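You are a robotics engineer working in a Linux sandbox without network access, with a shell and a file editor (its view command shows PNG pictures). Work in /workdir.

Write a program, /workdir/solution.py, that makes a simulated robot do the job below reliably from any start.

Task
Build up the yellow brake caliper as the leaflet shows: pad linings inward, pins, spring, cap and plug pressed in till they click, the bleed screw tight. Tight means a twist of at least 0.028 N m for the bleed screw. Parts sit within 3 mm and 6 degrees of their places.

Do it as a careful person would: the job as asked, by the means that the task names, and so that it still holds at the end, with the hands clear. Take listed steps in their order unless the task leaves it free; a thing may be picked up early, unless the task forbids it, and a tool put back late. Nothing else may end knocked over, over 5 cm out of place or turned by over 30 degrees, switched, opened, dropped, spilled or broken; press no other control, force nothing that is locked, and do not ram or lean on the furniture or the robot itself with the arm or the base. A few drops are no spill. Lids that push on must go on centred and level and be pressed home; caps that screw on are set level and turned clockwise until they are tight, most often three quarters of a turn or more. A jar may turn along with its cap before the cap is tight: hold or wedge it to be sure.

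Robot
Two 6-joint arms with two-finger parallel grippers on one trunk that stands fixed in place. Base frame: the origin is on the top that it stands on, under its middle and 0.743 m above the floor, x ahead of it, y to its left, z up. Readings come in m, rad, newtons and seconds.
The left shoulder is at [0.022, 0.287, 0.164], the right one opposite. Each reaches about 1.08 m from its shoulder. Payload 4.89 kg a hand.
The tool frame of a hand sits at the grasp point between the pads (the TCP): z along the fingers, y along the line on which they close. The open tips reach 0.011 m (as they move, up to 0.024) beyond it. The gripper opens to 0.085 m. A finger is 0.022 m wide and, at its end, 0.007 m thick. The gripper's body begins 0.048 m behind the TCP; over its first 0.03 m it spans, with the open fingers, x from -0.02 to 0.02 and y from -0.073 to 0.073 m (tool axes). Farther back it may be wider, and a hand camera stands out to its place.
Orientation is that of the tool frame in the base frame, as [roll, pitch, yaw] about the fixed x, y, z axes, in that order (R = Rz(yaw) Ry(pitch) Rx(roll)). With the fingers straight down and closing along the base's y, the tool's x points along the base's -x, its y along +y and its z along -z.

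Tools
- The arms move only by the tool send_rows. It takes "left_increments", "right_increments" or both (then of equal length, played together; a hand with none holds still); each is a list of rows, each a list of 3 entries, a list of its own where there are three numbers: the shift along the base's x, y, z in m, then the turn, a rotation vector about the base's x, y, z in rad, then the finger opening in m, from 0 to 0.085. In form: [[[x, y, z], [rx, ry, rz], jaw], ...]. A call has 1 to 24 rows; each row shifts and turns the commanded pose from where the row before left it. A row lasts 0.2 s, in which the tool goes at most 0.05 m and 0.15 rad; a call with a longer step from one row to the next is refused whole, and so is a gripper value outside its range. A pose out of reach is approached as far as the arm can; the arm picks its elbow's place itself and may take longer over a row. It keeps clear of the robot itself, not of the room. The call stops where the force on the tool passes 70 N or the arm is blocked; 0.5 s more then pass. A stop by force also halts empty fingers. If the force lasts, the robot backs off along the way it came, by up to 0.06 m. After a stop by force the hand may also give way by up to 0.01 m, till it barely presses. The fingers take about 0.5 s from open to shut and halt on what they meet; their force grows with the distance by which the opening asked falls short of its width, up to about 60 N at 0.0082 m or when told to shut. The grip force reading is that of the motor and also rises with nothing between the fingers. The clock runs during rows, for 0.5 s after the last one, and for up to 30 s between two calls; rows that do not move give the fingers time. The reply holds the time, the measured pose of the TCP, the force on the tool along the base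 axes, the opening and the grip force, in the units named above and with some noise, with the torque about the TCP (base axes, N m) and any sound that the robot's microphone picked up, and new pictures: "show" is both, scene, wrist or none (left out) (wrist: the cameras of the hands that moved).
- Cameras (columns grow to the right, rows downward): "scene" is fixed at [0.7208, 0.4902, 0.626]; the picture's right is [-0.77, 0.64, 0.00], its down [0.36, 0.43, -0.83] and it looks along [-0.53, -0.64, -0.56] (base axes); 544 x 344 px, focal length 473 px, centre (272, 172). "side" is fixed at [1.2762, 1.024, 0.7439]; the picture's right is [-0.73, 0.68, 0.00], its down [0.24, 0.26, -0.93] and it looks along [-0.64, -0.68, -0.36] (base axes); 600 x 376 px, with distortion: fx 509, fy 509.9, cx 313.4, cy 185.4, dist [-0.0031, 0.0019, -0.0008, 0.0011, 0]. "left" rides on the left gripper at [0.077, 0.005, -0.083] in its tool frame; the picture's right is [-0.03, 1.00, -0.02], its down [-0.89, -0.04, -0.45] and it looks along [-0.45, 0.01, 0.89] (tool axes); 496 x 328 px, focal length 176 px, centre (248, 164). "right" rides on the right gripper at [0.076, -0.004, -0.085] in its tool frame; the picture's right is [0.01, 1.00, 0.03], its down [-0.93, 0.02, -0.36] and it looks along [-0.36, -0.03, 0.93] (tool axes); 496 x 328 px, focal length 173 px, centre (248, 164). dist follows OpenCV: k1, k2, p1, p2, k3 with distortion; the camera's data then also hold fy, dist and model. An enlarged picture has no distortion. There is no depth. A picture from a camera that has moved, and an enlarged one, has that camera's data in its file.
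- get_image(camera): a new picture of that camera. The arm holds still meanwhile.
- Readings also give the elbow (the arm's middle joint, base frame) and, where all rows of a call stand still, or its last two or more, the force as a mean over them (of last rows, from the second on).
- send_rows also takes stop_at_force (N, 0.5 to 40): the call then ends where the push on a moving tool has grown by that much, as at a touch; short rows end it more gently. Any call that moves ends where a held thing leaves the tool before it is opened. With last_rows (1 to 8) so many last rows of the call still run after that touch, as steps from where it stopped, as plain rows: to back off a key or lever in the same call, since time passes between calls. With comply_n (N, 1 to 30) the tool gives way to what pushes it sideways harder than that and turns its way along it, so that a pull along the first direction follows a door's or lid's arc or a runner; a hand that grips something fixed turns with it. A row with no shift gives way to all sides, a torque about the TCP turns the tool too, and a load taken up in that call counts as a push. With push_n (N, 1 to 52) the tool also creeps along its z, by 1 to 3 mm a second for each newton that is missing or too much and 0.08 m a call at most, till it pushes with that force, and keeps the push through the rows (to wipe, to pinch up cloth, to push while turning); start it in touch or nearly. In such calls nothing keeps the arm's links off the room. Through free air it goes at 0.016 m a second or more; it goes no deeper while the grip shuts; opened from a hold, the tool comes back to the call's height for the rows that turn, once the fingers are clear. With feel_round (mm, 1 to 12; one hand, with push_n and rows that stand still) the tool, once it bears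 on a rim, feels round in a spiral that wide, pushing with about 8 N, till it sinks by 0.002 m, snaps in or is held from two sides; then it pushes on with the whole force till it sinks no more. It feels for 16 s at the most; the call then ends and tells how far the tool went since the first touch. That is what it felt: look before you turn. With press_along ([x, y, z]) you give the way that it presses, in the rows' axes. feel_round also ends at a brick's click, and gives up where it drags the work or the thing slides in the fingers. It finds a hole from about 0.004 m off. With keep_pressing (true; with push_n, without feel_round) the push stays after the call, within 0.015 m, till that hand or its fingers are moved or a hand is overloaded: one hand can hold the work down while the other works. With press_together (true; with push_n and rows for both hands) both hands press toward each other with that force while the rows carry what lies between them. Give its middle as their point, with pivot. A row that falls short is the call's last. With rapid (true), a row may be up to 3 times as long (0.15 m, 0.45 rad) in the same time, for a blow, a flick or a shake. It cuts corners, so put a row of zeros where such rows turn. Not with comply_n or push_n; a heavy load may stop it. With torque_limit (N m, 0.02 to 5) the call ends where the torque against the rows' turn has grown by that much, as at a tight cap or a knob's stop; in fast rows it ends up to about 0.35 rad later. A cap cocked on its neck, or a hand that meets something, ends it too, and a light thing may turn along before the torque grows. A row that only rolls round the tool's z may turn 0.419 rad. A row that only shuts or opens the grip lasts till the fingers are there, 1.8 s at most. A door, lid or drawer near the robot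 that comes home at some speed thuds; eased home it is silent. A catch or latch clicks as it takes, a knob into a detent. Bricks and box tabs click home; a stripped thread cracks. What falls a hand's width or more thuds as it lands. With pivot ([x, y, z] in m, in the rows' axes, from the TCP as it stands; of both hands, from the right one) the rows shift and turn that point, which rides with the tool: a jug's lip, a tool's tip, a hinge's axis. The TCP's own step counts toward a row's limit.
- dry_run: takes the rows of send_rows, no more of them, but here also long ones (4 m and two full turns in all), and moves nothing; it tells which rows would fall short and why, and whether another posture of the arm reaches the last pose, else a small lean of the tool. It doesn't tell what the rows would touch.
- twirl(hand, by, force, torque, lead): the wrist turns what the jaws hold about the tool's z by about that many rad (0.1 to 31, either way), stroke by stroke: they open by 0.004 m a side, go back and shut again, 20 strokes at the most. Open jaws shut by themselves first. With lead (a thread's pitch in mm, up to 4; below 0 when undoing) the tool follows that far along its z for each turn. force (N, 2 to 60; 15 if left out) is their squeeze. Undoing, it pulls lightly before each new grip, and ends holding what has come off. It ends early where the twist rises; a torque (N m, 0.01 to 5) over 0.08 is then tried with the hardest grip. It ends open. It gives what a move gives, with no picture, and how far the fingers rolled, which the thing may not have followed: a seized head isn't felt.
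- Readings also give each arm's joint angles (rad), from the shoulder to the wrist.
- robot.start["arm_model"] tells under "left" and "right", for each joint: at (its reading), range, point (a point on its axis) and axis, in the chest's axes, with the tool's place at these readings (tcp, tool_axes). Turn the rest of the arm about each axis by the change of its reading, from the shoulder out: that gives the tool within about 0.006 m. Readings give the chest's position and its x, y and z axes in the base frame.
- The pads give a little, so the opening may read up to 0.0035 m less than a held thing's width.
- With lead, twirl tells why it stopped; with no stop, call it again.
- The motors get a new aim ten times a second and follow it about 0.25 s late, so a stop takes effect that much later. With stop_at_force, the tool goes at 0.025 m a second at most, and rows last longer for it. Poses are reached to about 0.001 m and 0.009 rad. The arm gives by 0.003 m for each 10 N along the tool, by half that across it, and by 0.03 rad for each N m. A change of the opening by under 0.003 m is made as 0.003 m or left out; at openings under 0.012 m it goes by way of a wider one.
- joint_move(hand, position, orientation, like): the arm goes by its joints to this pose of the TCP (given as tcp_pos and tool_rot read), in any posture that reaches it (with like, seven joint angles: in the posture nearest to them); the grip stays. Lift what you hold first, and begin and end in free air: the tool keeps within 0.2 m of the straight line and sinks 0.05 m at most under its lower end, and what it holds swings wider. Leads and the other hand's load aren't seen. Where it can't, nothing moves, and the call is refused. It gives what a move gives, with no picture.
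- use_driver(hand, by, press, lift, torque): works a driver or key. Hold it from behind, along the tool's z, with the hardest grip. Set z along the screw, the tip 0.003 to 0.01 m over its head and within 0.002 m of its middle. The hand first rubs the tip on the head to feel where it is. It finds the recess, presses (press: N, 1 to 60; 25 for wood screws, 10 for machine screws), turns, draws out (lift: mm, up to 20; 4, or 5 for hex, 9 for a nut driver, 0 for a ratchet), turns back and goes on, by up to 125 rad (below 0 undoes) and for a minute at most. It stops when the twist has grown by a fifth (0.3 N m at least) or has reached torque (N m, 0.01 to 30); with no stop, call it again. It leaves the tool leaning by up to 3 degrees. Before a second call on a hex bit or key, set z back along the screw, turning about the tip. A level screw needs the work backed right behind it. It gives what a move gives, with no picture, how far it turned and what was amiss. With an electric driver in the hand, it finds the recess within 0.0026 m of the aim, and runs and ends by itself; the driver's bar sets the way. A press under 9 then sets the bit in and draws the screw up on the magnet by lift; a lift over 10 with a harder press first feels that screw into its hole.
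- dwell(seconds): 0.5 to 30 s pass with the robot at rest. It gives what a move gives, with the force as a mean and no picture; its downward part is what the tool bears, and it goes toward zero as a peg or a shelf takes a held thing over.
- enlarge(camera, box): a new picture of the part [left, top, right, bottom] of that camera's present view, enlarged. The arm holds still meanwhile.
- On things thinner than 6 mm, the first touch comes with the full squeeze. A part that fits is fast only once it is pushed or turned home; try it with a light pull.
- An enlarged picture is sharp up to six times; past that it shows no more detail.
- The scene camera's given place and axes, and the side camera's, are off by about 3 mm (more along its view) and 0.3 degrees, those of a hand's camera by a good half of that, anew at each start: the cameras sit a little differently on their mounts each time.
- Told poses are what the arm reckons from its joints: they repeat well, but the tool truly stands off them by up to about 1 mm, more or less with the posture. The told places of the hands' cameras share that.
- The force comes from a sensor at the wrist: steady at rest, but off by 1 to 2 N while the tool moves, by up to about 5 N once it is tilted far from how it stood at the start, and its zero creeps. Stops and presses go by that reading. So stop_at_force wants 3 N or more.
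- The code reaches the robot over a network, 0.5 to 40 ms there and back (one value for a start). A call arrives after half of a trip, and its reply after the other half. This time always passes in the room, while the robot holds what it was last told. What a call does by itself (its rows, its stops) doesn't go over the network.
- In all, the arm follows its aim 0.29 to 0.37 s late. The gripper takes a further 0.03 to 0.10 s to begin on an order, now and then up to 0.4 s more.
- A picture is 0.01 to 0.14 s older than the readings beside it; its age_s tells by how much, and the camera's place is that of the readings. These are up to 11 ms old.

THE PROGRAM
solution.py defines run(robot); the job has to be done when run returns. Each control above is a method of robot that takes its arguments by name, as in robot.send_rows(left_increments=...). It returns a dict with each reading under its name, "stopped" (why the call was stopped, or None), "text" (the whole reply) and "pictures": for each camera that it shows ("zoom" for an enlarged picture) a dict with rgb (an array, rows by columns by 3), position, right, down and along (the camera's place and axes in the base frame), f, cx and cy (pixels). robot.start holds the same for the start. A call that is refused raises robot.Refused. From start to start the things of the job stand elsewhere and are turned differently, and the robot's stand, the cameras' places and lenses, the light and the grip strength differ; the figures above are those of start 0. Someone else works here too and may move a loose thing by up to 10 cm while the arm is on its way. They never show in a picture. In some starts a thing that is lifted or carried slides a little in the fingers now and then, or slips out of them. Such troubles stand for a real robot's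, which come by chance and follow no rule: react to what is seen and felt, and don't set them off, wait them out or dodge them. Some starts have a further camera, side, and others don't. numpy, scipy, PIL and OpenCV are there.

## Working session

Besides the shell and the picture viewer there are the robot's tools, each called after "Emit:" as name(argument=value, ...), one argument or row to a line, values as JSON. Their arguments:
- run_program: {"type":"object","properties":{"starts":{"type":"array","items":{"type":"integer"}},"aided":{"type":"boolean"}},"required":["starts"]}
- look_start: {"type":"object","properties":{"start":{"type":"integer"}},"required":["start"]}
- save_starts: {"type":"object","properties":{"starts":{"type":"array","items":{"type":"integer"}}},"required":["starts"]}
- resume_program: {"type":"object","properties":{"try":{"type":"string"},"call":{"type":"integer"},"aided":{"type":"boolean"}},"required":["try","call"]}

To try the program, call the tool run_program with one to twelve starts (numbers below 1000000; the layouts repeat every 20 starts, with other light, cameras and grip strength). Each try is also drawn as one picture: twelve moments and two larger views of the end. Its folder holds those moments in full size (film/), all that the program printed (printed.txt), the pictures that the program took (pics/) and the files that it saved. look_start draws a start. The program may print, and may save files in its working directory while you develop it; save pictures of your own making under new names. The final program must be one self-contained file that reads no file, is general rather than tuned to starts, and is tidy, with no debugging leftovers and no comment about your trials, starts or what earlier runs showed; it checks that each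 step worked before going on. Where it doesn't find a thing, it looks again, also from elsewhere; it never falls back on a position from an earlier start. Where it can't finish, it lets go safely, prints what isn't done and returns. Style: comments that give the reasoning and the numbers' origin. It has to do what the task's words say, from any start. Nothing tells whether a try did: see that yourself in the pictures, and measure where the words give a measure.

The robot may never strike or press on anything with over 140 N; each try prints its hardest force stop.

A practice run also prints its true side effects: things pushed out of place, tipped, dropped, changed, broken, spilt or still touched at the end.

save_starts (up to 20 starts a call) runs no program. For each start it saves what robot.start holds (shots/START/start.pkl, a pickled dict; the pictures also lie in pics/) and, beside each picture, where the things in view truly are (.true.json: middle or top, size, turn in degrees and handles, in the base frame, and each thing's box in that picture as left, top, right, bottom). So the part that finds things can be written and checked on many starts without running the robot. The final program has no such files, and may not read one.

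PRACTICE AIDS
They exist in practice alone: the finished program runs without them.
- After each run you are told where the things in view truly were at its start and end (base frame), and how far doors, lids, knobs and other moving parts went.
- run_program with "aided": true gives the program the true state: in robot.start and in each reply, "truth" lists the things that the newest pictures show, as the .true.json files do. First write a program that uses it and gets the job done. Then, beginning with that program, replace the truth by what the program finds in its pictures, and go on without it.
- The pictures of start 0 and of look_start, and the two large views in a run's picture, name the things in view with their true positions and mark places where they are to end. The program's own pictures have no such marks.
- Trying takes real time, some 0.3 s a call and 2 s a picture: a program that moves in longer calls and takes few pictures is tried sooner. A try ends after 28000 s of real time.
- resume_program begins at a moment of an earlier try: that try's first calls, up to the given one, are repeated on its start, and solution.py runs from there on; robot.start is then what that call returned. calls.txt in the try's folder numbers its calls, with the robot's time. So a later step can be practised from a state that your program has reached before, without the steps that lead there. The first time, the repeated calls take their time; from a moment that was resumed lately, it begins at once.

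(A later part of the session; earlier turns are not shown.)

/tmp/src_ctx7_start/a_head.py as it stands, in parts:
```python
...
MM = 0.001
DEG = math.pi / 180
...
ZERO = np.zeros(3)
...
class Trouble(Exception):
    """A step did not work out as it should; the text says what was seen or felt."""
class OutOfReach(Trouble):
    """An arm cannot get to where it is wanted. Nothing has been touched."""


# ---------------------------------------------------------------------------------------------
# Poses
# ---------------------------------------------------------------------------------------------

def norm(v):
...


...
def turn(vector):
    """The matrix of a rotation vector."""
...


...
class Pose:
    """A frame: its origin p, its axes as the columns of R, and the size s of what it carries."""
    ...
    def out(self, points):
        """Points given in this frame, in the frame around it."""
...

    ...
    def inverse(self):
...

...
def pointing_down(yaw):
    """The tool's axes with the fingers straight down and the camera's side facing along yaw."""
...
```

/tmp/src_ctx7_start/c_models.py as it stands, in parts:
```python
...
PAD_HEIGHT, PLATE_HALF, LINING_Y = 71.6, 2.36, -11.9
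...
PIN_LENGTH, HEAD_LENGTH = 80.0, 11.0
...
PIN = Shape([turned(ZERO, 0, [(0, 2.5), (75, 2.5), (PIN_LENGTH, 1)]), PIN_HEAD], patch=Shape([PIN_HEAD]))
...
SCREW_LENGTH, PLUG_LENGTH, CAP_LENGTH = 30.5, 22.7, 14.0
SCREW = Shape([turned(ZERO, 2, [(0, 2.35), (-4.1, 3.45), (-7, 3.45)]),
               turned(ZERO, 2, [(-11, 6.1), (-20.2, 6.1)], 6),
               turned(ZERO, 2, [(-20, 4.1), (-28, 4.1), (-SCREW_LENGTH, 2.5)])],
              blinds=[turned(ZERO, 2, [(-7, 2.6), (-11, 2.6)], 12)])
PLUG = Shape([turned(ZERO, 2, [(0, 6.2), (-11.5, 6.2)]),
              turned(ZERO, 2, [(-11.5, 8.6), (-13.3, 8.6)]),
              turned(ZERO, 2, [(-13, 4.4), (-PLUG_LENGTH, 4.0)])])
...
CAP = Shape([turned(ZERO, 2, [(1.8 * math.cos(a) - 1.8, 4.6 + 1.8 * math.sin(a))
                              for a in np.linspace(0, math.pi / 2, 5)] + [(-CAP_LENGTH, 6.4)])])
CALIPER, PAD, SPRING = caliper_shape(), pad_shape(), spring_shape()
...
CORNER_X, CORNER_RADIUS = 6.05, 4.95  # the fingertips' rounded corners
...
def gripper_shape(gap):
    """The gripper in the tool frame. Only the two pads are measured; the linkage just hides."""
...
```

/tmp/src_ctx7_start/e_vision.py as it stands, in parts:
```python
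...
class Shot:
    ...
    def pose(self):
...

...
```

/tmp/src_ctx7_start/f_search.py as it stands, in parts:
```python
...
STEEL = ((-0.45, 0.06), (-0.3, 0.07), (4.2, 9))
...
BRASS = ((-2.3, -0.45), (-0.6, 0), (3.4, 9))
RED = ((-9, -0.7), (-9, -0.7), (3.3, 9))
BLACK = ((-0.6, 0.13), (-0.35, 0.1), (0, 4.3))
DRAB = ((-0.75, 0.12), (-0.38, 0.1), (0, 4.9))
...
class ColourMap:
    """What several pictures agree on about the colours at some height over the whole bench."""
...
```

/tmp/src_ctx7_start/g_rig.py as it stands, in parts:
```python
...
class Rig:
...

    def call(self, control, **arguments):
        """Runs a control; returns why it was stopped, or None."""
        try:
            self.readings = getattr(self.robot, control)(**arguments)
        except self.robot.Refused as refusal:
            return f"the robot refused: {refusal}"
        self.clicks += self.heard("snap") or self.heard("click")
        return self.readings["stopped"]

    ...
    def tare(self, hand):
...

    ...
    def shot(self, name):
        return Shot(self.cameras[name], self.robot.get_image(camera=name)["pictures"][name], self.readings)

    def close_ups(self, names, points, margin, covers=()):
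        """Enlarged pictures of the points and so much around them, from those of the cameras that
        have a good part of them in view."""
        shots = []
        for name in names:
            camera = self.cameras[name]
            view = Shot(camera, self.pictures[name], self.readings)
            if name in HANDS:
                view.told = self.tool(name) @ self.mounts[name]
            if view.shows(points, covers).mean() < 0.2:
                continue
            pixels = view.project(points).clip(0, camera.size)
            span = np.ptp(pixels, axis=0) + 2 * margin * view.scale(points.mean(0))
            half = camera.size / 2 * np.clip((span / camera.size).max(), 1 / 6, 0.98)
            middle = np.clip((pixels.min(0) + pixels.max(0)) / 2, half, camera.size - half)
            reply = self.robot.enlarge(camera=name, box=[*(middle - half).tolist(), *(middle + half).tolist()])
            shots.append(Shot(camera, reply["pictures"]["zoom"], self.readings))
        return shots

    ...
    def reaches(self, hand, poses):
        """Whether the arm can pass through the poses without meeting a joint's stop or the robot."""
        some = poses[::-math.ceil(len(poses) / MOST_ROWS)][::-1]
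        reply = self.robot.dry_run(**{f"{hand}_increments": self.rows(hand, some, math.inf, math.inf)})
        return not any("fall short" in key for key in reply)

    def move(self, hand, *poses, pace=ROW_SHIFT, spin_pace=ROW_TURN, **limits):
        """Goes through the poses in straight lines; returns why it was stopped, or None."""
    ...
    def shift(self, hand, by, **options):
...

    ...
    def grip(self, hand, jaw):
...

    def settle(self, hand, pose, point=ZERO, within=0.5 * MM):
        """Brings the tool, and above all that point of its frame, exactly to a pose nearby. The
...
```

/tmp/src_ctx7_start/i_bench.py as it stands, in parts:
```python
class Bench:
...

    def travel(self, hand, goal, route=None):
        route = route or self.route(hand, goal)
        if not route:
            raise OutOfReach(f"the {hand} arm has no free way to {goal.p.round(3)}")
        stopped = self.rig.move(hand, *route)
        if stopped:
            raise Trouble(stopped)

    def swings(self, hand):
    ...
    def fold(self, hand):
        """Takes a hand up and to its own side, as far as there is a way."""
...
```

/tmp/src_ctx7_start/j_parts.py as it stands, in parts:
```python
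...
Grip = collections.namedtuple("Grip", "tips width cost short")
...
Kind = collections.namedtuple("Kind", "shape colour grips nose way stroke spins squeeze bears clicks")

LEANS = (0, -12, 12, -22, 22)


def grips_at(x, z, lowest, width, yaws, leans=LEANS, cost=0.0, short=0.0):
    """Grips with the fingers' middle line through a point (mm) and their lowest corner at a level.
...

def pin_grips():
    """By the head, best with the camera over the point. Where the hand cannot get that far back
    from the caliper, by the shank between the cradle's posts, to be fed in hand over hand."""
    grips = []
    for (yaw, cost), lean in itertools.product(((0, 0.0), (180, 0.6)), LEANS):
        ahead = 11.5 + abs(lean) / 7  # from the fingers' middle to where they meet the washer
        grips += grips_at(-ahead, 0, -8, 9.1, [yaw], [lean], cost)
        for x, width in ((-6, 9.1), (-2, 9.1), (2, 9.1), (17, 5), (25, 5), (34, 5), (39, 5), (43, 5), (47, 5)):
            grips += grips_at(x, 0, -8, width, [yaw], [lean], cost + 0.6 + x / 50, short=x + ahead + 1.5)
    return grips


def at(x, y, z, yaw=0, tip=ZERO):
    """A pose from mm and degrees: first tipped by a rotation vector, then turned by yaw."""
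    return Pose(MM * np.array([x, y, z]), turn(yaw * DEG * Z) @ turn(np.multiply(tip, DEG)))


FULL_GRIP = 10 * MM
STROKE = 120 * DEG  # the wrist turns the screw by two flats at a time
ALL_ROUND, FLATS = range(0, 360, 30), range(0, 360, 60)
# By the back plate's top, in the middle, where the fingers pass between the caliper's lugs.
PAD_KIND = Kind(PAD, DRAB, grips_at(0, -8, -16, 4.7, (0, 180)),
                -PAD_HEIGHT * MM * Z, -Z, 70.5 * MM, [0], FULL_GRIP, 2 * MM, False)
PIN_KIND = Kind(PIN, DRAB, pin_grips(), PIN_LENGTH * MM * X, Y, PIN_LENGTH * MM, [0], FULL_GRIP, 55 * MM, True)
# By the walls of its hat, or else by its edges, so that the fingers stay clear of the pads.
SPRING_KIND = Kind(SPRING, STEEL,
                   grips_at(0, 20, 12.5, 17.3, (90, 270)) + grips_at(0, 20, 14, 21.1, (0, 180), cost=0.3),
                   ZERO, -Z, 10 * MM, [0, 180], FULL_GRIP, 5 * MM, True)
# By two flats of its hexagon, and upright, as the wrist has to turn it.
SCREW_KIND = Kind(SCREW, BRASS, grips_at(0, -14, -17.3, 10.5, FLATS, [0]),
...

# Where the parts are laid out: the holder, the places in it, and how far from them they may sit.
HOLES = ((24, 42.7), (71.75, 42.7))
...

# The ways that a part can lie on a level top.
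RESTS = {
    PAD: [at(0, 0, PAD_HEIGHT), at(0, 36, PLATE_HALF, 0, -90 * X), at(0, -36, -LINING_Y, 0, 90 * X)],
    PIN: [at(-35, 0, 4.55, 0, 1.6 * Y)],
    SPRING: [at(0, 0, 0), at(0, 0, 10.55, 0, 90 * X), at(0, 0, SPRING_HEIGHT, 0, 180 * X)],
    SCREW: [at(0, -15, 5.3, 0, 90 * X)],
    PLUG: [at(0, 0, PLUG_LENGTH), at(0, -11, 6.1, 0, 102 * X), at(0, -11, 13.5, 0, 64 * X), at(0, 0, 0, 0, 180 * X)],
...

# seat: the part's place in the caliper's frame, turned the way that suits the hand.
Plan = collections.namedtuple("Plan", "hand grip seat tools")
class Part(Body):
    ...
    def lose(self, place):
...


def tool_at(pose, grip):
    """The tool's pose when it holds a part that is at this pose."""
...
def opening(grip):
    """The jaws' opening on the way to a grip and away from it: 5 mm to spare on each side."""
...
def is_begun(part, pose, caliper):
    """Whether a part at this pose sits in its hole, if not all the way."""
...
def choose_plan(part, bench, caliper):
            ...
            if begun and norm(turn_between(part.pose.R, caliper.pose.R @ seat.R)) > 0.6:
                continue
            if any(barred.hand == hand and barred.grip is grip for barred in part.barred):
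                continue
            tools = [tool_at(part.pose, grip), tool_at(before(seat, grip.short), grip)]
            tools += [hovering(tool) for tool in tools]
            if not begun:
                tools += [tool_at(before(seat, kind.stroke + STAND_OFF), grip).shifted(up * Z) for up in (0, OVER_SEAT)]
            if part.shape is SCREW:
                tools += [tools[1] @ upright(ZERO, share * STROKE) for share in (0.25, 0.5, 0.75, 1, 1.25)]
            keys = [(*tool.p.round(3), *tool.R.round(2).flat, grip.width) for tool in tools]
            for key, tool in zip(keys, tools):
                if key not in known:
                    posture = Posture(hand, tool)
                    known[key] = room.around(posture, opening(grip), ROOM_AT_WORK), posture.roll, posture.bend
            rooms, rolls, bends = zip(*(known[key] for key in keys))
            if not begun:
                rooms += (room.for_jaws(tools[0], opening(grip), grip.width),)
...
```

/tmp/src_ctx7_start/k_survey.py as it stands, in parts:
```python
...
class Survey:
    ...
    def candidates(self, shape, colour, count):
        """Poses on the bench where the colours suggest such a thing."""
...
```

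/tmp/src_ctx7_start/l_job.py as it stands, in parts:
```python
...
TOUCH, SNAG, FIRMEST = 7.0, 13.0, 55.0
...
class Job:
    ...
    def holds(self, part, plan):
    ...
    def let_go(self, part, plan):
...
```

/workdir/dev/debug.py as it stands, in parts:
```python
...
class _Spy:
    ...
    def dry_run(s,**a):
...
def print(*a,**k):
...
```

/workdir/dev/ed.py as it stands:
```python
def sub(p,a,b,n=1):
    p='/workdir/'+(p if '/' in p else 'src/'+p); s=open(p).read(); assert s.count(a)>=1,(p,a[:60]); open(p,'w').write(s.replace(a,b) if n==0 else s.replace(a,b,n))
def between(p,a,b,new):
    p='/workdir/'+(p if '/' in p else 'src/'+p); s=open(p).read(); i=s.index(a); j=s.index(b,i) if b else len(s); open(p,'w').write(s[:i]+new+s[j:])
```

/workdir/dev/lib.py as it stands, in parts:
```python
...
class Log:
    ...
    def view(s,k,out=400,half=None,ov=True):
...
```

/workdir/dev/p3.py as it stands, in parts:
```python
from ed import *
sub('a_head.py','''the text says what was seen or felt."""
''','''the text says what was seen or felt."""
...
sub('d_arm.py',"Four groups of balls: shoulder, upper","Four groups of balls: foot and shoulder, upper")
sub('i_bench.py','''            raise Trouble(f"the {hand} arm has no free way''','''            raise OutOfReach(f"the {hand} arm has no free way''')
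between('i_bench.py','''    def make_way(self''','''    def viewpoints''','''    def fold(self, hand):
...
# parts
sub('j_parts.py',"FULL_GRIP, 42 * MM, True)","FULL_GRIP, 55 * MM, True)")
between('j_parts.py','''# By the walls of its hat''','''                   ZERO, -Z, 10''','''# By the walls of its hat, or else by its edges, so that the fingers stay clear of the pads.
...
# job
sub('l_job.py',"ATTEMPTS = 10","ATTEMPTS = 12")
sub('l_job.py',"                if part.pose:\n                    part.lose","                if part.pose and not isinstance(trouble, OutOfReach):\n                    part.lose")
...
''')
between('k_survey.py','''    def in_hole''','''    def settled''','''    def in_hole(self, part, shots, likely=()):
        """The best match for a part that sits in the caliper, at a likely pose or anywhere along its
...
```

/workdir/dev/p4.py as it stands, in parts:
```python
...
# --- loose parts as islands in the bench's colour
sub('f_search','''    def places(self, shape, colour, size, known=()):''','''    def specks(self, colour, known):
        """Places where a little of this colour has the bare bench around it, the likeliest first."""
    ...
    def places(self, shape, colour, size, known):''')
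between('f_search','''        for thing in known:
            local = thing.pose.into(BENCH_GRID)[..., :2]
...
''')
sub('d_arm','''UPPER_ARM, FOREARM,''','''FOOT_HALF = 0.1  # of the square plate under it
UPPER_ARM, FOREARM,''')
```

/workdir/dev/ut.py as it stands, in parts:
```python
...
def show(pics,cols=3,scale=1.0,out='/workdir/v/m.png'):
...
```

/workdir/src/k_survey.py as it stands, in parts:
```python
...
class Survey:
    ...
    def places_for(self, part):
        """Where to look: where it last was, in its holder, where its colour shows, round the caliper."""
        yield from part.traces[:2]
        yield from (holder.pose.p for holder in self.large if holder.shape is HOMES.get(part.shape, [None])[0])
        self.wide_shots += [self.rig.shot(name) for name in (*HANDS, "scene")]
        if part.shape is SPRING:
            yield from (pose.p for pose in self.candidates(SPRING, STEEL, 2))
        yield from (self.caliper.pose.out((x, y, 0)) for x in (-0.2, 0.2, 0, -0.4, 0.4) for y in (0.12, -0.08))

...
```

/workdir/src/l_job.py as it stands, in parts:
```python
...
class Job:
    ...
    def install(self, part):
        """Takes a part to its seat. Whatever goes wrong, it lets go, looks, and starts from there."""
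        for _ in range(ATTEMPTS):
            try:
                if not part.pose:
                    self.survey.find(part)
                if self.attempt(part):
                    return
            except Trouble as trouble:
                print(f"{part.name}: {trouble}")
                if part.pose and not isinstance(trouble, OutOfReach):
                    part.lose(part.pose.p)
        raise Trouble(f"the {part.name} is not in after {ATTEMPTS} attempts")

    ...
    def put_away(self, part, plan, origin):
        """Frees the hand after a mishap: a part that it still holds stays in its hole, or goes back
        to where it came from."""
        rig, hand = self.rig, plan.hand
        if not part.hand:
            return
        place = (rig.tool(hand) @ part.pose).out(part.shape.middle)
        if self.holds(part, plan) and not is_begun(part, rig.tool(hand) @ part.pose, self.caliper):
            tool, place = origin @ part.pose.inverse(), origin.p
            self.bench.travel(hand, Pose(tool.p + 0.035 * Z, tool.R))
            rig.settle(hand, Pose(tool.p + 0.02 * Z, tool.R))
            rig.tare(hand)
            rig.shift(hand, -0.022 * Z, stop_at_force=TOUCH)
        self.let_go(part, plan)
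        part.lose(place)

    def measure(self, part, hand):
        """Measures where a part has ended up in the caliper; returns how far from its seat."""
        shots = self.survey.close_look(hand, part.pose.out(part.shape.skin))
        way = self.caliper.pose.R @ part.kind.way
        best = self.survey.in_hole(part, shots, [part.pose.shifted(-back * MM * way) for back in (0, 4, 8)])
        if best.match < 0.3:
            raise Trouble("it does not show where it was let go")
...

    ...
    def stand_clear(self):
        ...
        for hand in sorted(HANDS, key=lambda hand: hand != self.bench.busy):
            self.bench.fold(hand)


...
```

```bash
cd /workdir/dev; sed -i "s/sub('f_search'/sub('f_search.py'/; s/between('f_search'/between('f_search.py'/; s/sub('d_arm'/sub('d_arm.py'/" p4.py; cat >> p4.py <<'E'
sub('k_survey.py','''        if part.shape is SPRING:
            yield from (pose.p for pose in self.candidates(SPRING, STEEL, 2))
''','''        since_moved = self.wide_shots[-3:] if part.traces else self.wide_shots
        specks = ColourMap(since_moved, self.bench.height).specks(part.kind.colour, self.large)
        yield from itertools.islice(filter(self.is_near, itertools.islice(specks, 20)), 3)
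''')
# --- fallen parts
s=open('../src/j_parts.py').read()
i=s.index('# The ways that a part can lie'); j=s.index('# seat: the part')
rests=s[i:j]; s=s[:i]+s[j:]
i=s.index('def at(x, y'); j=s.index('FULL_GRIP = ')
at=s[i:j]; s=s[:i]+s[j:]
s=s.replace('LEANS = (0, -12, 12, -22, 22)\n','\n'+at+rests+'LEANS = (0, -12, 12, -22, 22)\n')
open('../src/j_parts.py','w').write(s)
between('j_parts.py','def pin_grips():','FULL_GRIP = ','''def pin_grips():
    """By the head, best with the camera over the point. Where the hand cannot get that far back
    from the caliper, by the shank between the cradle's posts, to be fed in hand over hand. Off a
    flat top, the fingertips get just past its middle."""
    grips, depths = [], [(lean, -8) for lean in LEANS] + [(0, -2.3)]
    for yaw, (lean, lowest) in itertools.product((0, 180), depths):
        ahead = 11.5 + abs(lean) / 7  # from the fingers' middle to where they meet the washer
        cost = 0.6 * (yaw != 0) + 0.4 * (lowest != -8)
        grips += grips_at(-ahead, 0, lowest, 9.1, [yaw], [lean], cost)
        for x, width in ((-6, 9.1), (-2, 9.1), (2, 9.1), (17, 5), (25, 5), (34, 5), (39, 5), (43, 5), (47, 5)):
            grips += grips_at(x, 0, lowest, width, [yaw], [lean], cost + 0.6 + x / 50, short=x + ahead + 1.5)
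    return grips


def fallen_grips(shape, y, z, width, short):
    """For a part that lies on its side. The fingers lean far over, with the edge of their tips through
    a point (mm) and its lower corner 1.3 mm over the top. Leaning the other way then stands it up."""
    grips = []
    for rest, yaw, lean in itertools.product(RESTS[shape], (90, 270), (25, 35, 45)):
        up = round(rest.R[2, 1])
        if up:
            edge = Pose(MM * np.array([0, up * y, z]), turn(-up * lean * DEG * X) @ pointing_down(yaw * DEG))
            (rise, _, sink), level = (rest @ edge).R[2], rest.out(edge.p)[2] / MM
            along = math.copysign(CORNER_X, rise) + (1.3 + CORNER_RADIUS * (1 + sink) - level) / rise
            grips.append(Grip(edge @ Pose(along * MM * X), width * MM, 1.5 - lean / 100, short * MM))
    return grips


''')
between('j_parts.py','PAD_KIND = Kind','# Where the parts are laid out','''PAD_KIND = Kind(PAD, DRAB, grips_at(0, -8, -16, 4.7, (0, 180)) + fallen_grips(PAD, 0, -34, 71.7, 32),
                -PAD_HEIGHT * MM * Z, -Z, 70.5 * MM, [0], FULL_GRIP, 2 * MM, False)
PIN_KIND = Kind(PIN, DRAB, pin_grips(), PIN_LENGTH * MM * X, Y, PIN_LENGTH * MM, [0], FULL_GRIP, 55 * MM, True)
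# By the walls of its hat, or else by its edges, so that the fingers stay clear of the pads.
SPRING_KIND = Kind(SPRING, STEEL, grips_at(0, 20, 12.5, 17.3, (90, 270)) +
                   grips_at(0, 20, 14, 21.1, (0, 180), cost=0.3) + fallen_grips(SPRING, 10.5, 12.5, 17.3, 3),
                   ZERO, -Z, 10 * MM, [0, 180], FULL_GRIP, 5 * MM, True)
# By two flats of its hexagon, and upright, as the wrist has to turn it.
SCREW_KIND = Kind(SCREW, BRASS, grips_at(0, -14, -17.3, 10.5, FLATS, [0]) + fallen_grips(SCREW, 0, -17, 11.5, 6),
                  -SCREW_LENGTH * MM * Z, -Z, 10.1 * MM, FLATS, 5 * MM, 8 * MM, False)
PLUG_KIND = Kind(PLUG, RED, grips_at(0, -5, -9.5, 12.4, ALL_ROUND) + fallen_grips(PLUG, 6, -11, 12.4, 2),
                 -PLUG_LENGTH * MM * Z, -Z, 9 * MM, ALL_ROUND, FULL_GRIP, 5 * MM, True)
# The cap is hollow rubber: a full grip flattens it to 7 mm.
CAP_KIND = Kind(CAP, BLACK, grips_at(0, -5, -9, 12.8, ALL_ROUND) + fallen_grips(CAP, 0, -8, 12.8, 3),
                -CAP_LENGTH * MM * Z, -Z, 11 * MM, ALL_ROUND, 6 * MM, 6 * MM, True)

''')
sub('j_parts.py','if part.shape is SCREW:\n                tools +=','if part.shape is SCREW and not grip.short:\n                tools +=')
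sub('l_job.py','if part.shape is SCREW:\n                self.tighten','if part.shape is SCREW and not plan.grip.short:\n                self.tighten')
# --- ways by the folded pose, refusals, safety nets
sub('i_bench.py','''    def travel(self, hand, goal, route=None):
        route = route or self.route(hand, goal)
        if not route:
''','''    def travel(self, hand, goal, route=None):
        """Takes a hand to a goal; out of a tight corner, by way of folding the arm up first."""
        route = route or self.route(hand, goal)
        if not route and self.rig.tool(hand).p[2] < 0.5:
            self.fold(hand)
            route = self.route(hand, goal)
        if not route:
''')
between('g_rig.py','    def call(self, control','        self.clicks +=','''    def ask(self, control, **arguments):
        """The reply of a control."""
        try:
            return getattr(self.robot, control)(**arguments)
        except self.robot.Refused as refusal:
            raise Trouble(f"the robot refused: {refusal}") from refusal

    def call(self, control, **arguments):
        """Runs a control that moves; returns why it was stopped, or None."""
        self.readings = self.ask(control, **arguments)
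''')
sub('g_rig.py','self.robot.get_image(camera=name)','self.ask("get_image", camera=name)')
sub('g_rig.py','self.robot.enlarge(camera=name','self.ask("enlarge", camera=name')
sub('g_rig.py','self.robot.dry_run(**','self.ask("dry_run", **')
between('l_job.py','        place = (rig.tool(hand) @ part.pose).out(part.shape.middle)','    def measure','''        if self.holds(part, plan) and not is_begun(part, rig.tool(hand) @ part.pose, self.caliper):
            tool = origin @ part.pose.inverse()
            with contextlib.suppress(Trouble):
                self.bench.travel(hand, Pose(tool.p + 0.035 * Z, tool.R))
                rig.settle(hand, Pose(tool.p + 0.02 * Z, tool.R))
            rig.tare(hand)
            rig.shift(hand, (tool.p - rig.tool(hand).p - 2 * MM) * Z, stop_at_force=TOUCH)
        self.let_go(part, plan)
        part.lose(part.pose.out(part.shape.middle))

''')
sub('l_job.py','''        to where it came from."""''','''        to where it came from; with no way back, it is set down on what is below."""''')
sub('a_head.py','''    """An arm cannot get to where it is wanted. Nothing has been touched."""
''','''    """An arm cannot get to where it is wanted. Nothing has been touched."""


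# A picture that shows too little of a thing can also leave the arithmetic with nothing to work on.
MISHAPS = (Trouble, ValueError, IndexError)
''')
sub('l_job.py','except Trouble as trouble','except MISHAPS as trouble',0)
sub('l_job.py','''            self.bench.fold(hand)
''','''            with contextlib.suppress(Trouble):
                self.bench.fold(hand)
''')
E
python p4.py; grep -n "refused" ../runs/*/trace.txt | head -5 | cut -c1-250
cat > drop.py <<'E'
# ---- development only: drops each part once ----
_DROPPED=set(); _ci=Job.carry_in
_ONLY=('bleed screw','inlet plug','dust cap'); _DROP=_ONLY; _ASIDE=(0,0.006,0.012)
def _carry_in(self,part,plan):
    if part.name in _DROPPED or part.name not in _DROP: return _ci(self,part,plan)
    _DROPPED.add(part.name); rig=self.rig; h=plan.hand
    rng=np.random.default_rng(int(abs(rig.tool(h).p[0])*1e6))
    rig.shift(h,0.032*Z,pace=0.008); a=rng.uniform(0,6.28); d=np.array([math.cos(a),math.sin(a),0]); k=rng.choice(_ASIDE)
    if k: rig.move(h,Pose(rig.tool(h).p+k*d,turn(k*25*d)@rig.tool(h).R))
    rig.grip(h,opening(plan.grip)); rig.shift(h,0.02*Z); rig.grip(h,0)
    raise Trouble(f'DROP {k}')
Job.carry_in=_carry_in
_in=Job.install
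def _install(self,part):
    if part.name in _ONLY: _in(self,part)
Job.install=_install
ATTEMPTS=7
E
cd ..; cat mk.sh; cat dev/debug.py dev/drop.py > dev/dd.py; ./mk.sh dd.py; cd dev; python -c "
from lib import *
for K in (PAD_KIND,SPRING_KIND,SCREW_KIND,PLUG_KIND,CAP_KIND):
  for g in K.grips:
    if g.cost>1:
      for r in RESTS[K.shape]:
        t=tool_at(r,g); lo=t.out(gripper_shape(round(g.width,3)).patch.corners)[:,2].min()
        if abs(lo-1.3*MM)<.2*MM and t.R[2,0]>0: print(len(K.grips),round(lo/MM,2),round(180-t.lean/DEG),(tool_at(Pose(),g).out(gripper_shape(round(g.width,3)).patch.corners)[:,2].min()/MM).round(1))
"
```

```text
#!/bin/bash
# mk.sh [extra dev files]: builds solution.py from src (plus the extras)
cd /workdir; cat src/*.py > solution.py
for f in "$@"; do echo >> solution.py; cat dev/$f >> solution.py; done
python -m py_compile solution.py && wc -l solution.py
2171 solution.py
22 1.38 65 -40.3
22 1.36 55 -42.5
22 1.43 45 -44.3
22 1.38 65 -35.8
22 1.36 55 -35.8
22 1.43 45 -34.7
26 1.33 65 14.8
26 1.3 55 17.0
26 1.35 45 20.8
12 1.33 65 -22.0
12 1.29 55 -23.5
12 1.35 45 -24.4
72 1.32 77 -12.6
72 1.31 67 -12.7
72 1.3 57 -11.9
72 1.3 39 -8.7
72 1.33 29 -4.5
72 1.29 19 6.2
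66 1.34 65 -12.5
66 1.3 55 -13.7
66 1.37 45 -14.3
```

```bash
cd /workdir/dev; python - <<'E'
from ed import *
sub('j_parts.py','''    a point (mm) and its lower corner 1.3 mm over the top. Leaning the other way then stands it up."""''','''    a point (mm) and its lower corner on the part's axis, but 1.3 mm clear of the top that it lies on.
    Leaning the other way then stands the part up."""''')
sub('j_parts.py','''            along = math.copysign(CORNER_X, rise) + (1.3 + CORNER_RADIUS * (1 + sink) - level) / rise
''','''            corner = max(CORNER_RADIUS + 1.3, rest.out((z + 8) * MM * Z)[2] / MM)
            along = math.copysign(CORNER_X, rise) + (corner + CORNER_RADIUS * sink - level) / rise
''')
E
cat > t22.py <<'E'
from lib import *
for K in (PAD_KIND,SPRING_KIND,SCREW_KIND,PLUG_KIND,CAP_KIND):
  for g in K.grips:
    if g.cost>1:
      for r in RESTS[K.shape]:
        t=tool_at(r,g); lo=t.out(gripper_shape(round(g.width,3)).patch.corners)[:,2].min()
        if round(r.R[2,1]) and t.R[2,0]>0 and t.R[2,2]<0: print(len(K.grips),round(lo/MM,2),round(180-t.lean/DEG),(tool_at(Pose(),g).out(gripper_shape(round(g.width,3)).patch.corners)[:,2].min()/MM).round(1))
E
python t22.py; cd ..;  ./mk.sh dd.py
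```

```text
22 1.38 65 -40.3
22 1.36 55 -42.5
22 1.43 45 -44.3
22 7.03 65 -38.5
22 7.01 55 -39.8
22 7.08 45 -40.4
26 5.63 65 12.8
26 5.6 55 14.0
26 5.65 45 16.5
12 1.33 65 -22.0
12 1.29 55 -23.5
12 1.35 45 -24.4
72 1.79 77 -12.8
72 7.38 39 -12.8
72 1.79 67 -12.9
72 8.49 29 -12.9
72 1.77 57 -12.3
72 9.82 19 -12.3
72 1.56 77 -12.7
72 7.23 39 -12.7
72 -0.55 67 -11.5
72 7.26 29 -11.5
72 -4.91 57 -6.7
72 7.22 19 -6.7
66 1.49 65 -12.6
66 1.45 55 -13.8
66 1.52 45 -14.4
2173 solution.py
```

Emit:
run_program(
  starts=[61,62,65,67,68,69],
)

```text
start 61: the program ran to its end; ended at 589 s after 434 calls; force stops 0; side effects: none; picture: runs/037_start61/film.png
truly, at the start (base frame, m): caliper pad middle [0.505, -0.252, 0.044], turned 100.0 degrees; caliper pad middle [0.437, -0.264, 0.044], turned 100.0 degrees; pad pin middle [0.455, 0.154, 0.026], turned 91.0 degrees; pad pin middle [0.455, 0.203, 0.026], turned 91.0 degrees; pad spring middle [0.358, -0.312, 0.007], turned 87.0 degrees; bleed screw middle [0.404, 0.251, 0.018], turned 59.0 degrees; dust cap middle [0.471, 0.238, 0.021], turned 76.0 degrees; inlet plug middle [0.403, 0.3, 0.015], turned -172.0 degrees; small parts block middle [0.448, 0.227, 0.01], turned 91.0 degrees; pad rack middle [0.471, -0.258, 0.008], turned 100.0 degrees; leaflet middle [0.209, 0.017, 0.129], turned 96.0 degrees
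truly, at the end (base frame, m): caliper pad middle [0.505, -0.252, 0.044], turned 100.0 degrees; caliper pad middle [0.437, -0.264, 0.044], turned 100.0 degrees; pad pin middle [0.455, 0.153, 0.026], turned 91.0 degrees; pad pin middle [0.455, 0.203, 0.026], turned 91.0 degrees; pad spring middle [0.358, -0.312, 0.007], turned 87.0 degrees; bleed screw middle [0.45, -0.003, 0.103], turned -47.0 degrees; dust cap middle [0.471, 0.238, 0.021], turned 76.0 degrees; inlet plug middle [0.418, 0.352, 0.002], turned 164.0 degrees
bleed screw: DROP 0.0
inlet plug: DROP 0.012
inlet plug: neither hand has room to take the inlet plug to its seat
inlet plug: neither hand has room to take the inlet plug to its seat
inlet plug: neither hand has room to take the inlet plug to its seat
inlet plug: neither hand has room to take the inlet plug to its seat
inlet plug: neither hand has room to take the inlet plug to its seat
inlet plug: it was not found
Stopped: the inlet plug is not in after 7 attempts. Not fitted: inlet plug, dust cap
real 499 s, cpu 86, 123 pictures, 225 MB

start 62: the program ran to its end; ended at 541 s after 430 calls; force stops 0; side effects: none; picture: runs/037_start62/film.png
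truly, at the start (base frame, m): caliper pad middle [0.452, -0.355, 0.044], turned 127.0 degrees; caliper pad middle [0.399, -0.395, 0.044], turned 127.0 degrees; pad pin middle [0.564, 0.041, 0.026], turned 125.0 degrees; pad pin middle [0.537, 0.08, 0.026], turned 125.0 degrees; pad spring middle [0.376, -0.259, 0.008], turned 113.0 degrees; bleed screw middle [0.47, 0.092, 0.019], turned 55.0 degrees; dust cap middle [0.506, 0.131, 0.021], turned 46.0 degrees; inlet plug middle [0.443, 0.131, 0.016], turned 153.0 degrees; pad rack middle [0.426, -0.375, 0.009], turned 127.0 degrees; small parts block middle [0.519, 0.097, 0.011], turned 125.0 degrees; leaflet middle [0.175, -0.053, 0.12], turned 88.0 degrees
truly, at the end (base frame, m): caliper pad middle [0.452, -0.355, 0.044], turned 127.0 degrees; caliper pad middle [0.399, -0.395, 0.044], turned 127.0 degrees; pad pin middle [0.564, 0.041, 0.026], turned 125.0 degrees; pad pin middle [0.537, 0.08, 0.026], turned 125.0 degrees; pad spring middle [0.376, -0.259, 0.008], turned 113.0 degrees; bleed screw middle [0.423, -0.1, 0.101], turned 104.0 degrees; dust cap middle [0.506, 0.131, 0.021], turned 46.0 degrees; inlet plug middle [0.567, 0.187, 0.003], turned -38.0 degrees
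bleed screw: DROP 0.0
inlet plug: DROP 0.0
inlet plug: neither hand has room to take the inlet plug to its seat
inlet plug: neither hand has room to take the inlet plug to its seat
inlet plug: neither hand has room to take the inlet plug to its seat
inlet plug: neither hand has room to take the inlet plug to its seat
inlet plug: neither hand has room to take the inlet plug to its seat
inlet plug: neither hand has room to take the inlet plug to its seat
Stopped: the inlet plug is not in after 7 attempts. Not fitted: inlet plug, dust cap
real 495 s, cpu 88, 146 pictures, 230 MB

start 65: the program ran to its end; ended at 604 s after 542 calls; force stops 0; side effects: none; picture: runs/037_start65/film.png
truly, at the start (base frame, m): caliper pad middle [0.513, -0.416, 0.045], turned 80.0 degrees; caliper pad middle [0.446, -0.405, 0.045], turned 80.0 degrees; pad pin middle [0.531, 0.084, 0.027], turned 91.0 degrees; pad pin middle [0.529, 0.132, 0.027], turned 91.0 degrees; pad spring middle [0.346, -0.381, 0.009], turned 85.0 degrees; bleed screw middle [0.478, 0.18, 0.019], turned 103.0 degrees; dust cap middle [0.562, 0.166, 0.022], turned -71.0 degrees; inlet plug middle [0.477, 0.228, 0.017], turned -113.0 degrees; pad rack middle [0.479, -0.41, 0.01], turned 80.0 degrees; leaflet middle [0.284, 0.026, 0.12], turned 77.0 degrees; small parts block middle [0.523, 0.156, 0.012], turned 91.0 degrees
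truly, at the end (base frame, m): caliper pad middle [0.513, -0.416, 0.045], turned 80.0 degrees; caliper pad middle [0.446, -0.405, 0.045], turned 80.0 degrees; pad pin middle [0.53, 0.084, 0.027], turned 91.0 degrees; pad pin middle [0.529, 0.132, 0.027], turned 91.0 degrees; pad spring middle [0.346, -0.381, 0.009], turned 85.0 degrees; bleed screw middle [0.447, -0.072, 0.104], turned 128.0 degrees; dust cap middle [0.562, 0.166, 0.022], turned -71.0 degrees; inlet plug middle [0.429, 0.263, 0.004], turned -100.0 degrees
bleed screw: DROP 0.006
bleed screw: it is no longer where it was seen
inlet plug: DROP 0.006
inlet plug: neither hand has room to take the inlet plug to its seat
inlet plug: neither hand has room to take the inlet plug to its seat
inlet plug: neither hand has room to take the inlet plug to its seat
inlet plug: neither hand has room to take the inlet plug to its seat
inlet plug: neither hand has room to take the inlet plug to its seat
inlet plug: neither hand has room to take the inlet plug to its seat
Stopped: the inlet plug is not in after 7 attempts. Not fitted: inlet plug, dust cap
real 556 s, cpu 103, 228 pictures, 230 MB

start 67: the program ran to its end; ended at 622 s after 594 calls; force stops 0; side effects: none; picture: runs/037_start67/film.png
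truly, at the start (base frame, m): caliper pad middle [0.51, -0.217, 0.042], turned 116.0 degrees; caliper pad middle [0.449, -0.247, 0.042], turned 116.0 degrees; pad pin middle [0.307, 0.134, 0.024], turned 126.0 degrees; pad pin middle [0.279, 0.173, 0.024], turned 126.0 degrees; pad spring middle [0.312, -0.215, 0.005], turned 114.0 degrees; bleed screw middle [0.21, 0.183, 0.016], turned -77.0 degrees; dust cap middle [0.265, 0.249, 0.019], turned -33.0 degrees; inlet plug middle [0.181, 0.222, 0.013], turned -127.0 degrees; pad rack middle [0.48, -0.232, 0.006], turned 116.0 degrees; leaflet middle [0.178, -0.265, 0.121], turned 125.0 degrees; small parts block middle [0.259, 0.189, 0.008], turned 126.0 degrees
truly, at the end (base frame, m): caliper pad middle [0.51, -0.217, 0.042], turned 116.0 degrees; caliper pad middle [0.449, -0.247, 0.042], turned 116.0 degrees; pad pin middle [0.307, 0.135, 0.024], turned 126.0 degrees; pad pin middle [0.279, 0.174, 0.024], turned 126.0 degrees; pad spring middle [0.312, -0.215, 0.005], turned 114.0 degrees; bleed screw middle [0.273, -0.016, 0.1], turned -153.0 degrees; dust cap middle [0.055, -0.001, -0.001], turned -144.0 degrees; inlet plug middle [0.344, -0.099, 0.097], turned -155.0 degrees
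bleed screw: DROP 0.0
inlet plug: DROP 0.0
dust cap: DROP 0.012
dust cap: the fingers missed it
dust cap: it does not show where it was let go
dust cap: it does not show where it was let go
dust cap: neither hand has room to take the dust cap to its seat
dust cap: neither hand has room to take the dust cap to its seat
Stopped: the dust cap is not in after 7 attempts. Not fitted: dust cap
real 662 s, cpu 113, 227 pictures, 228 MB

start 68: the program ran to its end; ended at 516 s after 398 calls; force stops 0; side effects: none; picture: runs/037_start68/film.png
truly, at the start (base frame, m): caliper pad middle [0.505, -0.363, 0.05], turned 139.0 degrees; caliper pad middle [0.46, -0.415, 0.05], turned 139.0 degrees; pad pin middle [0.516, 0.032, 0.032], turned 74.0 degrees; pad pin middle [0.529, 0.08, 0.032], turned 74.0 degrees; pad spring middle [0.301, -0.373, 0.013], turned 84.0 degrees; bleed screw middle [0.494, 0.141, 0.024], turned 89.0 degrees; dust cap middle [0.578, 0.101, 0.026], turned -30.0 degrees; inlet plug middle [0.507, 0.189, 0.021], turned 172.0 degrees; leaflet middle [0.279, -0.018, 0.141], turned 84.0 degrees; small parts block middle [0.53, 0.105, 0.016], turned 74.0 degrees; pad rack middle [0.483, -0.389, 0.014], turned 139.0 degrees
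truly, at the end (base frame, m): caliper pad middle [0.505, -0.363, 0.05], turned 139.0 degrees; caliper pad middle [0.46, -0.415, 0.05], turned 139.0 degrees; pad pin middle [0.516, 0.032, 0.032], turned 74.0 degrees; pad pin middle [0.529, 0.08, 0.032], turned 74.0 degrees; pad spring middle [0.301, -0.373, 0.013], turned 84.0 degrees; bleed screw middle [0.451, -0.095, 0.109], turned 106.0 degrees; dust cap middle [0.578, 0.101, 0.026], turned -30.0 degrees; inlet plug middle [0.548, 0.198, 0.031], turned -11.0 degrees
bleed screw: DROP 0.0
inlet plug: DROP 0.012
inlet plug: neither hand has room to take the inlet plug to its seat
inlet plug: neither hand has room to take the inlet plug to its seat
inlet plug: neither hand has room to take the inlet plug to its seat
inlet plug: it is no longer where it was seen
inlet plug: it is no longer where it was seen
inlet plug: it is no longer where it was seen
Stopped: the inlet plug is not in after 7 attempts. Not fitted: inlet plug, dust cap
real 462 s, cpu 84, 127 pictures, 230 MB

start 69: the program ran to its end; ended at 689 s after 572 calls; force stops 0; side effects: none; picture: runs/037_start69/film.png
truly, at the start (base frame, m): caliper pad middle [0.43, -0.36, 0.05], turned -109.0 degrees; caliper pad middle [0.374, -0.32, 0.05], turned -110.0 degrees; pad pin middle [0.418, 0.061, 0.032], turned 73.0 degrees; pad pin middle [0.432, 0.107, 0.032], turned 73.0 degrees; pad spring middle [0.269, -0.348, 0.013], turned 77.0 degrees; bleed screw middle [0.399, 0.168, 0.024], turned -125.0 degrees; dust cap middle [0.466, 0.173, 0.026], turned -142.0 degrees; inlet plug middle [0.414, 0.215, 0.021], turned -49.0 degrees; pad rack middle [0.399, -0.35, 0.014], turned 71.0 degrees; leaflet middle [0.189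, -0.033, 0.133], turned 92.0 degrees; small parts block middle [0.434, 0.132, 0.016], turned 73.0 degrees
truly, at the end (base frame, m): caliper pad middle [0.43, -0.36, 0.05], turned -109.0 degrees; caliper pad middle [0.374, -0.32, 0.05], turned -110.0 degrees; pad pin middle [0.418, 0.061, 0.032], turned 73.0 degrees; pad pin middle [0.432, 0.107, 0.032], turned 73.0 degrees; pad spring middle [0.269, -0.348, 0.013], turned 77.0 degrees; bleed screw middle [0.405, -0.103, 0.108], turned 70.0 degrees; dust cap middle [0.466, 0.173, 0.026], turned -142.0 degrees; inlet plug middle [0.451, 0.172, 0.031], turned 164.0 degrees
bleed screw: DROP 0.006
bleed screw: it does not show in the fingers as it should
bleed screw: its thread has not taken
inlet plug: DROP 0.012
inlet plug: neither hand has room to take the inlet plug to its seat
inlet plug: neither hand has room to take the inlet plug to its seat
inlet plug: neither hand has room to take the inlet plug to its seat
inlet plug: it is no longer where it was seen
inlet plug: it is no longer where it was seen
inlet plug: neither hand has room to take the inlet plug to its seat
Stopped: the inlet plug is not in after 7 attempts. Not fitted: inlet plug, dust cap
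real 646 s, cpu 120, 228 pictures, 232 MB
```

```bash
cd /workdir/dev; cat > t23.py <<'E'
from lib import *
ims=[]
for d,shape,true in (('037_start61','PLUG',[0.418, 0.352, 0.002]),('037_start62','PLUG',[0.567, 0.187, 0.003]),('037_start65','PLUG',[0.429, 0.263, 0.004]),('037_start68','PLUG',[0.548, 0.198, 0.031]),('037_start69','PLUG',[0.451, 0.172, 0.031]),('037_start67','CAP',[0.055,-0.001,-0.001])):
    L=Log(d)
    ks=[k for k,f in enumerate(L.F) if f['shape']==shape and not f['hand'] and norm(f['pose'][0]-true)<0.025]
    n=L.F[ks[0]]['shots'][0] if d[-2:] not in ('68',) else L.F[ks[20]]['shots'][0]
    ks=sorted([k for k in ks if L.F[k]['shots'][0]==n],key=lambda k:-L.F[k]['match'])
    print(d,[(k,round(L.F[k]['match'],2),round(Pose(*L.F[k]['pose']).lean/DEG),(Pose(*L.F[k]['pose']).out(PLUG.middle)-true).round(3).tolist()) for k in ks[:8:2]])
    ims+=L.view(ks[0],300,0.025)
show(ims,6)
E
python t23.py
```

```text
037_start61 [(112, 0.8, 102, [0.001, -0.0, 0.002]), (121, 0.33, 180, [-0.0, -0.004, 0.005]), (122, 0.32, 180, [-0.0, -0.004, 0.005]), (114, 0.31, 102, [0.0, 0.001, 0.002])]
037_start62 [(141, 0.81, 102, [-0.001, 0.0, 0.001]), (148, 0.38, 64, [-0.004, -0.002, 0.001]), (152, 0.29, 180, [-0.01, -0.002, 0.004]), (149, 0.27, 180, [-0.01, -0.002, 0.004])]
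037_start65 [(573, 0.68, 102, [-0.0, -0.0, 0.001]), (580, 0.34, 64, [-0.001, -0.0, 0.001]), (576, 0.25, 102, [-0.006, -0.002, 0.001]), (581, 0.23, 180, [0.004, -0.001, 0.004])]
037_start68 [(138, 0.71, 180, [-0.001, -0.0, 0.001]), (139, 0.7, 180, [-0.001, -0.0, 0.001]), (128, 0.58, 0, [-0.0, -0.0, 0.001]), (126, 0.57, 0, [-0.0, -0.0, 0.001])]
037_start69 [(544, 0.8, 180, [0.0, 0.0, 0.0]), (547, 0.79, 180, [0.0, 0.0, 0.0]), (532, 0.52, 0, [0.0, 0.0, 0.0]), (535, 0.51, 0, [0.0, 0.001, 0.0])]
037_start67 [(947, 0.91, 0, [-0.001, 0.0, -0.004]), (946, 0.88, 0, [-0.001, 0.0, -0.004]), (952, 0.81, 180, [-0.001, 0.0, 0.005]), (953, 0.8, 180, [-0.001, 0.0, 0.005])]
```

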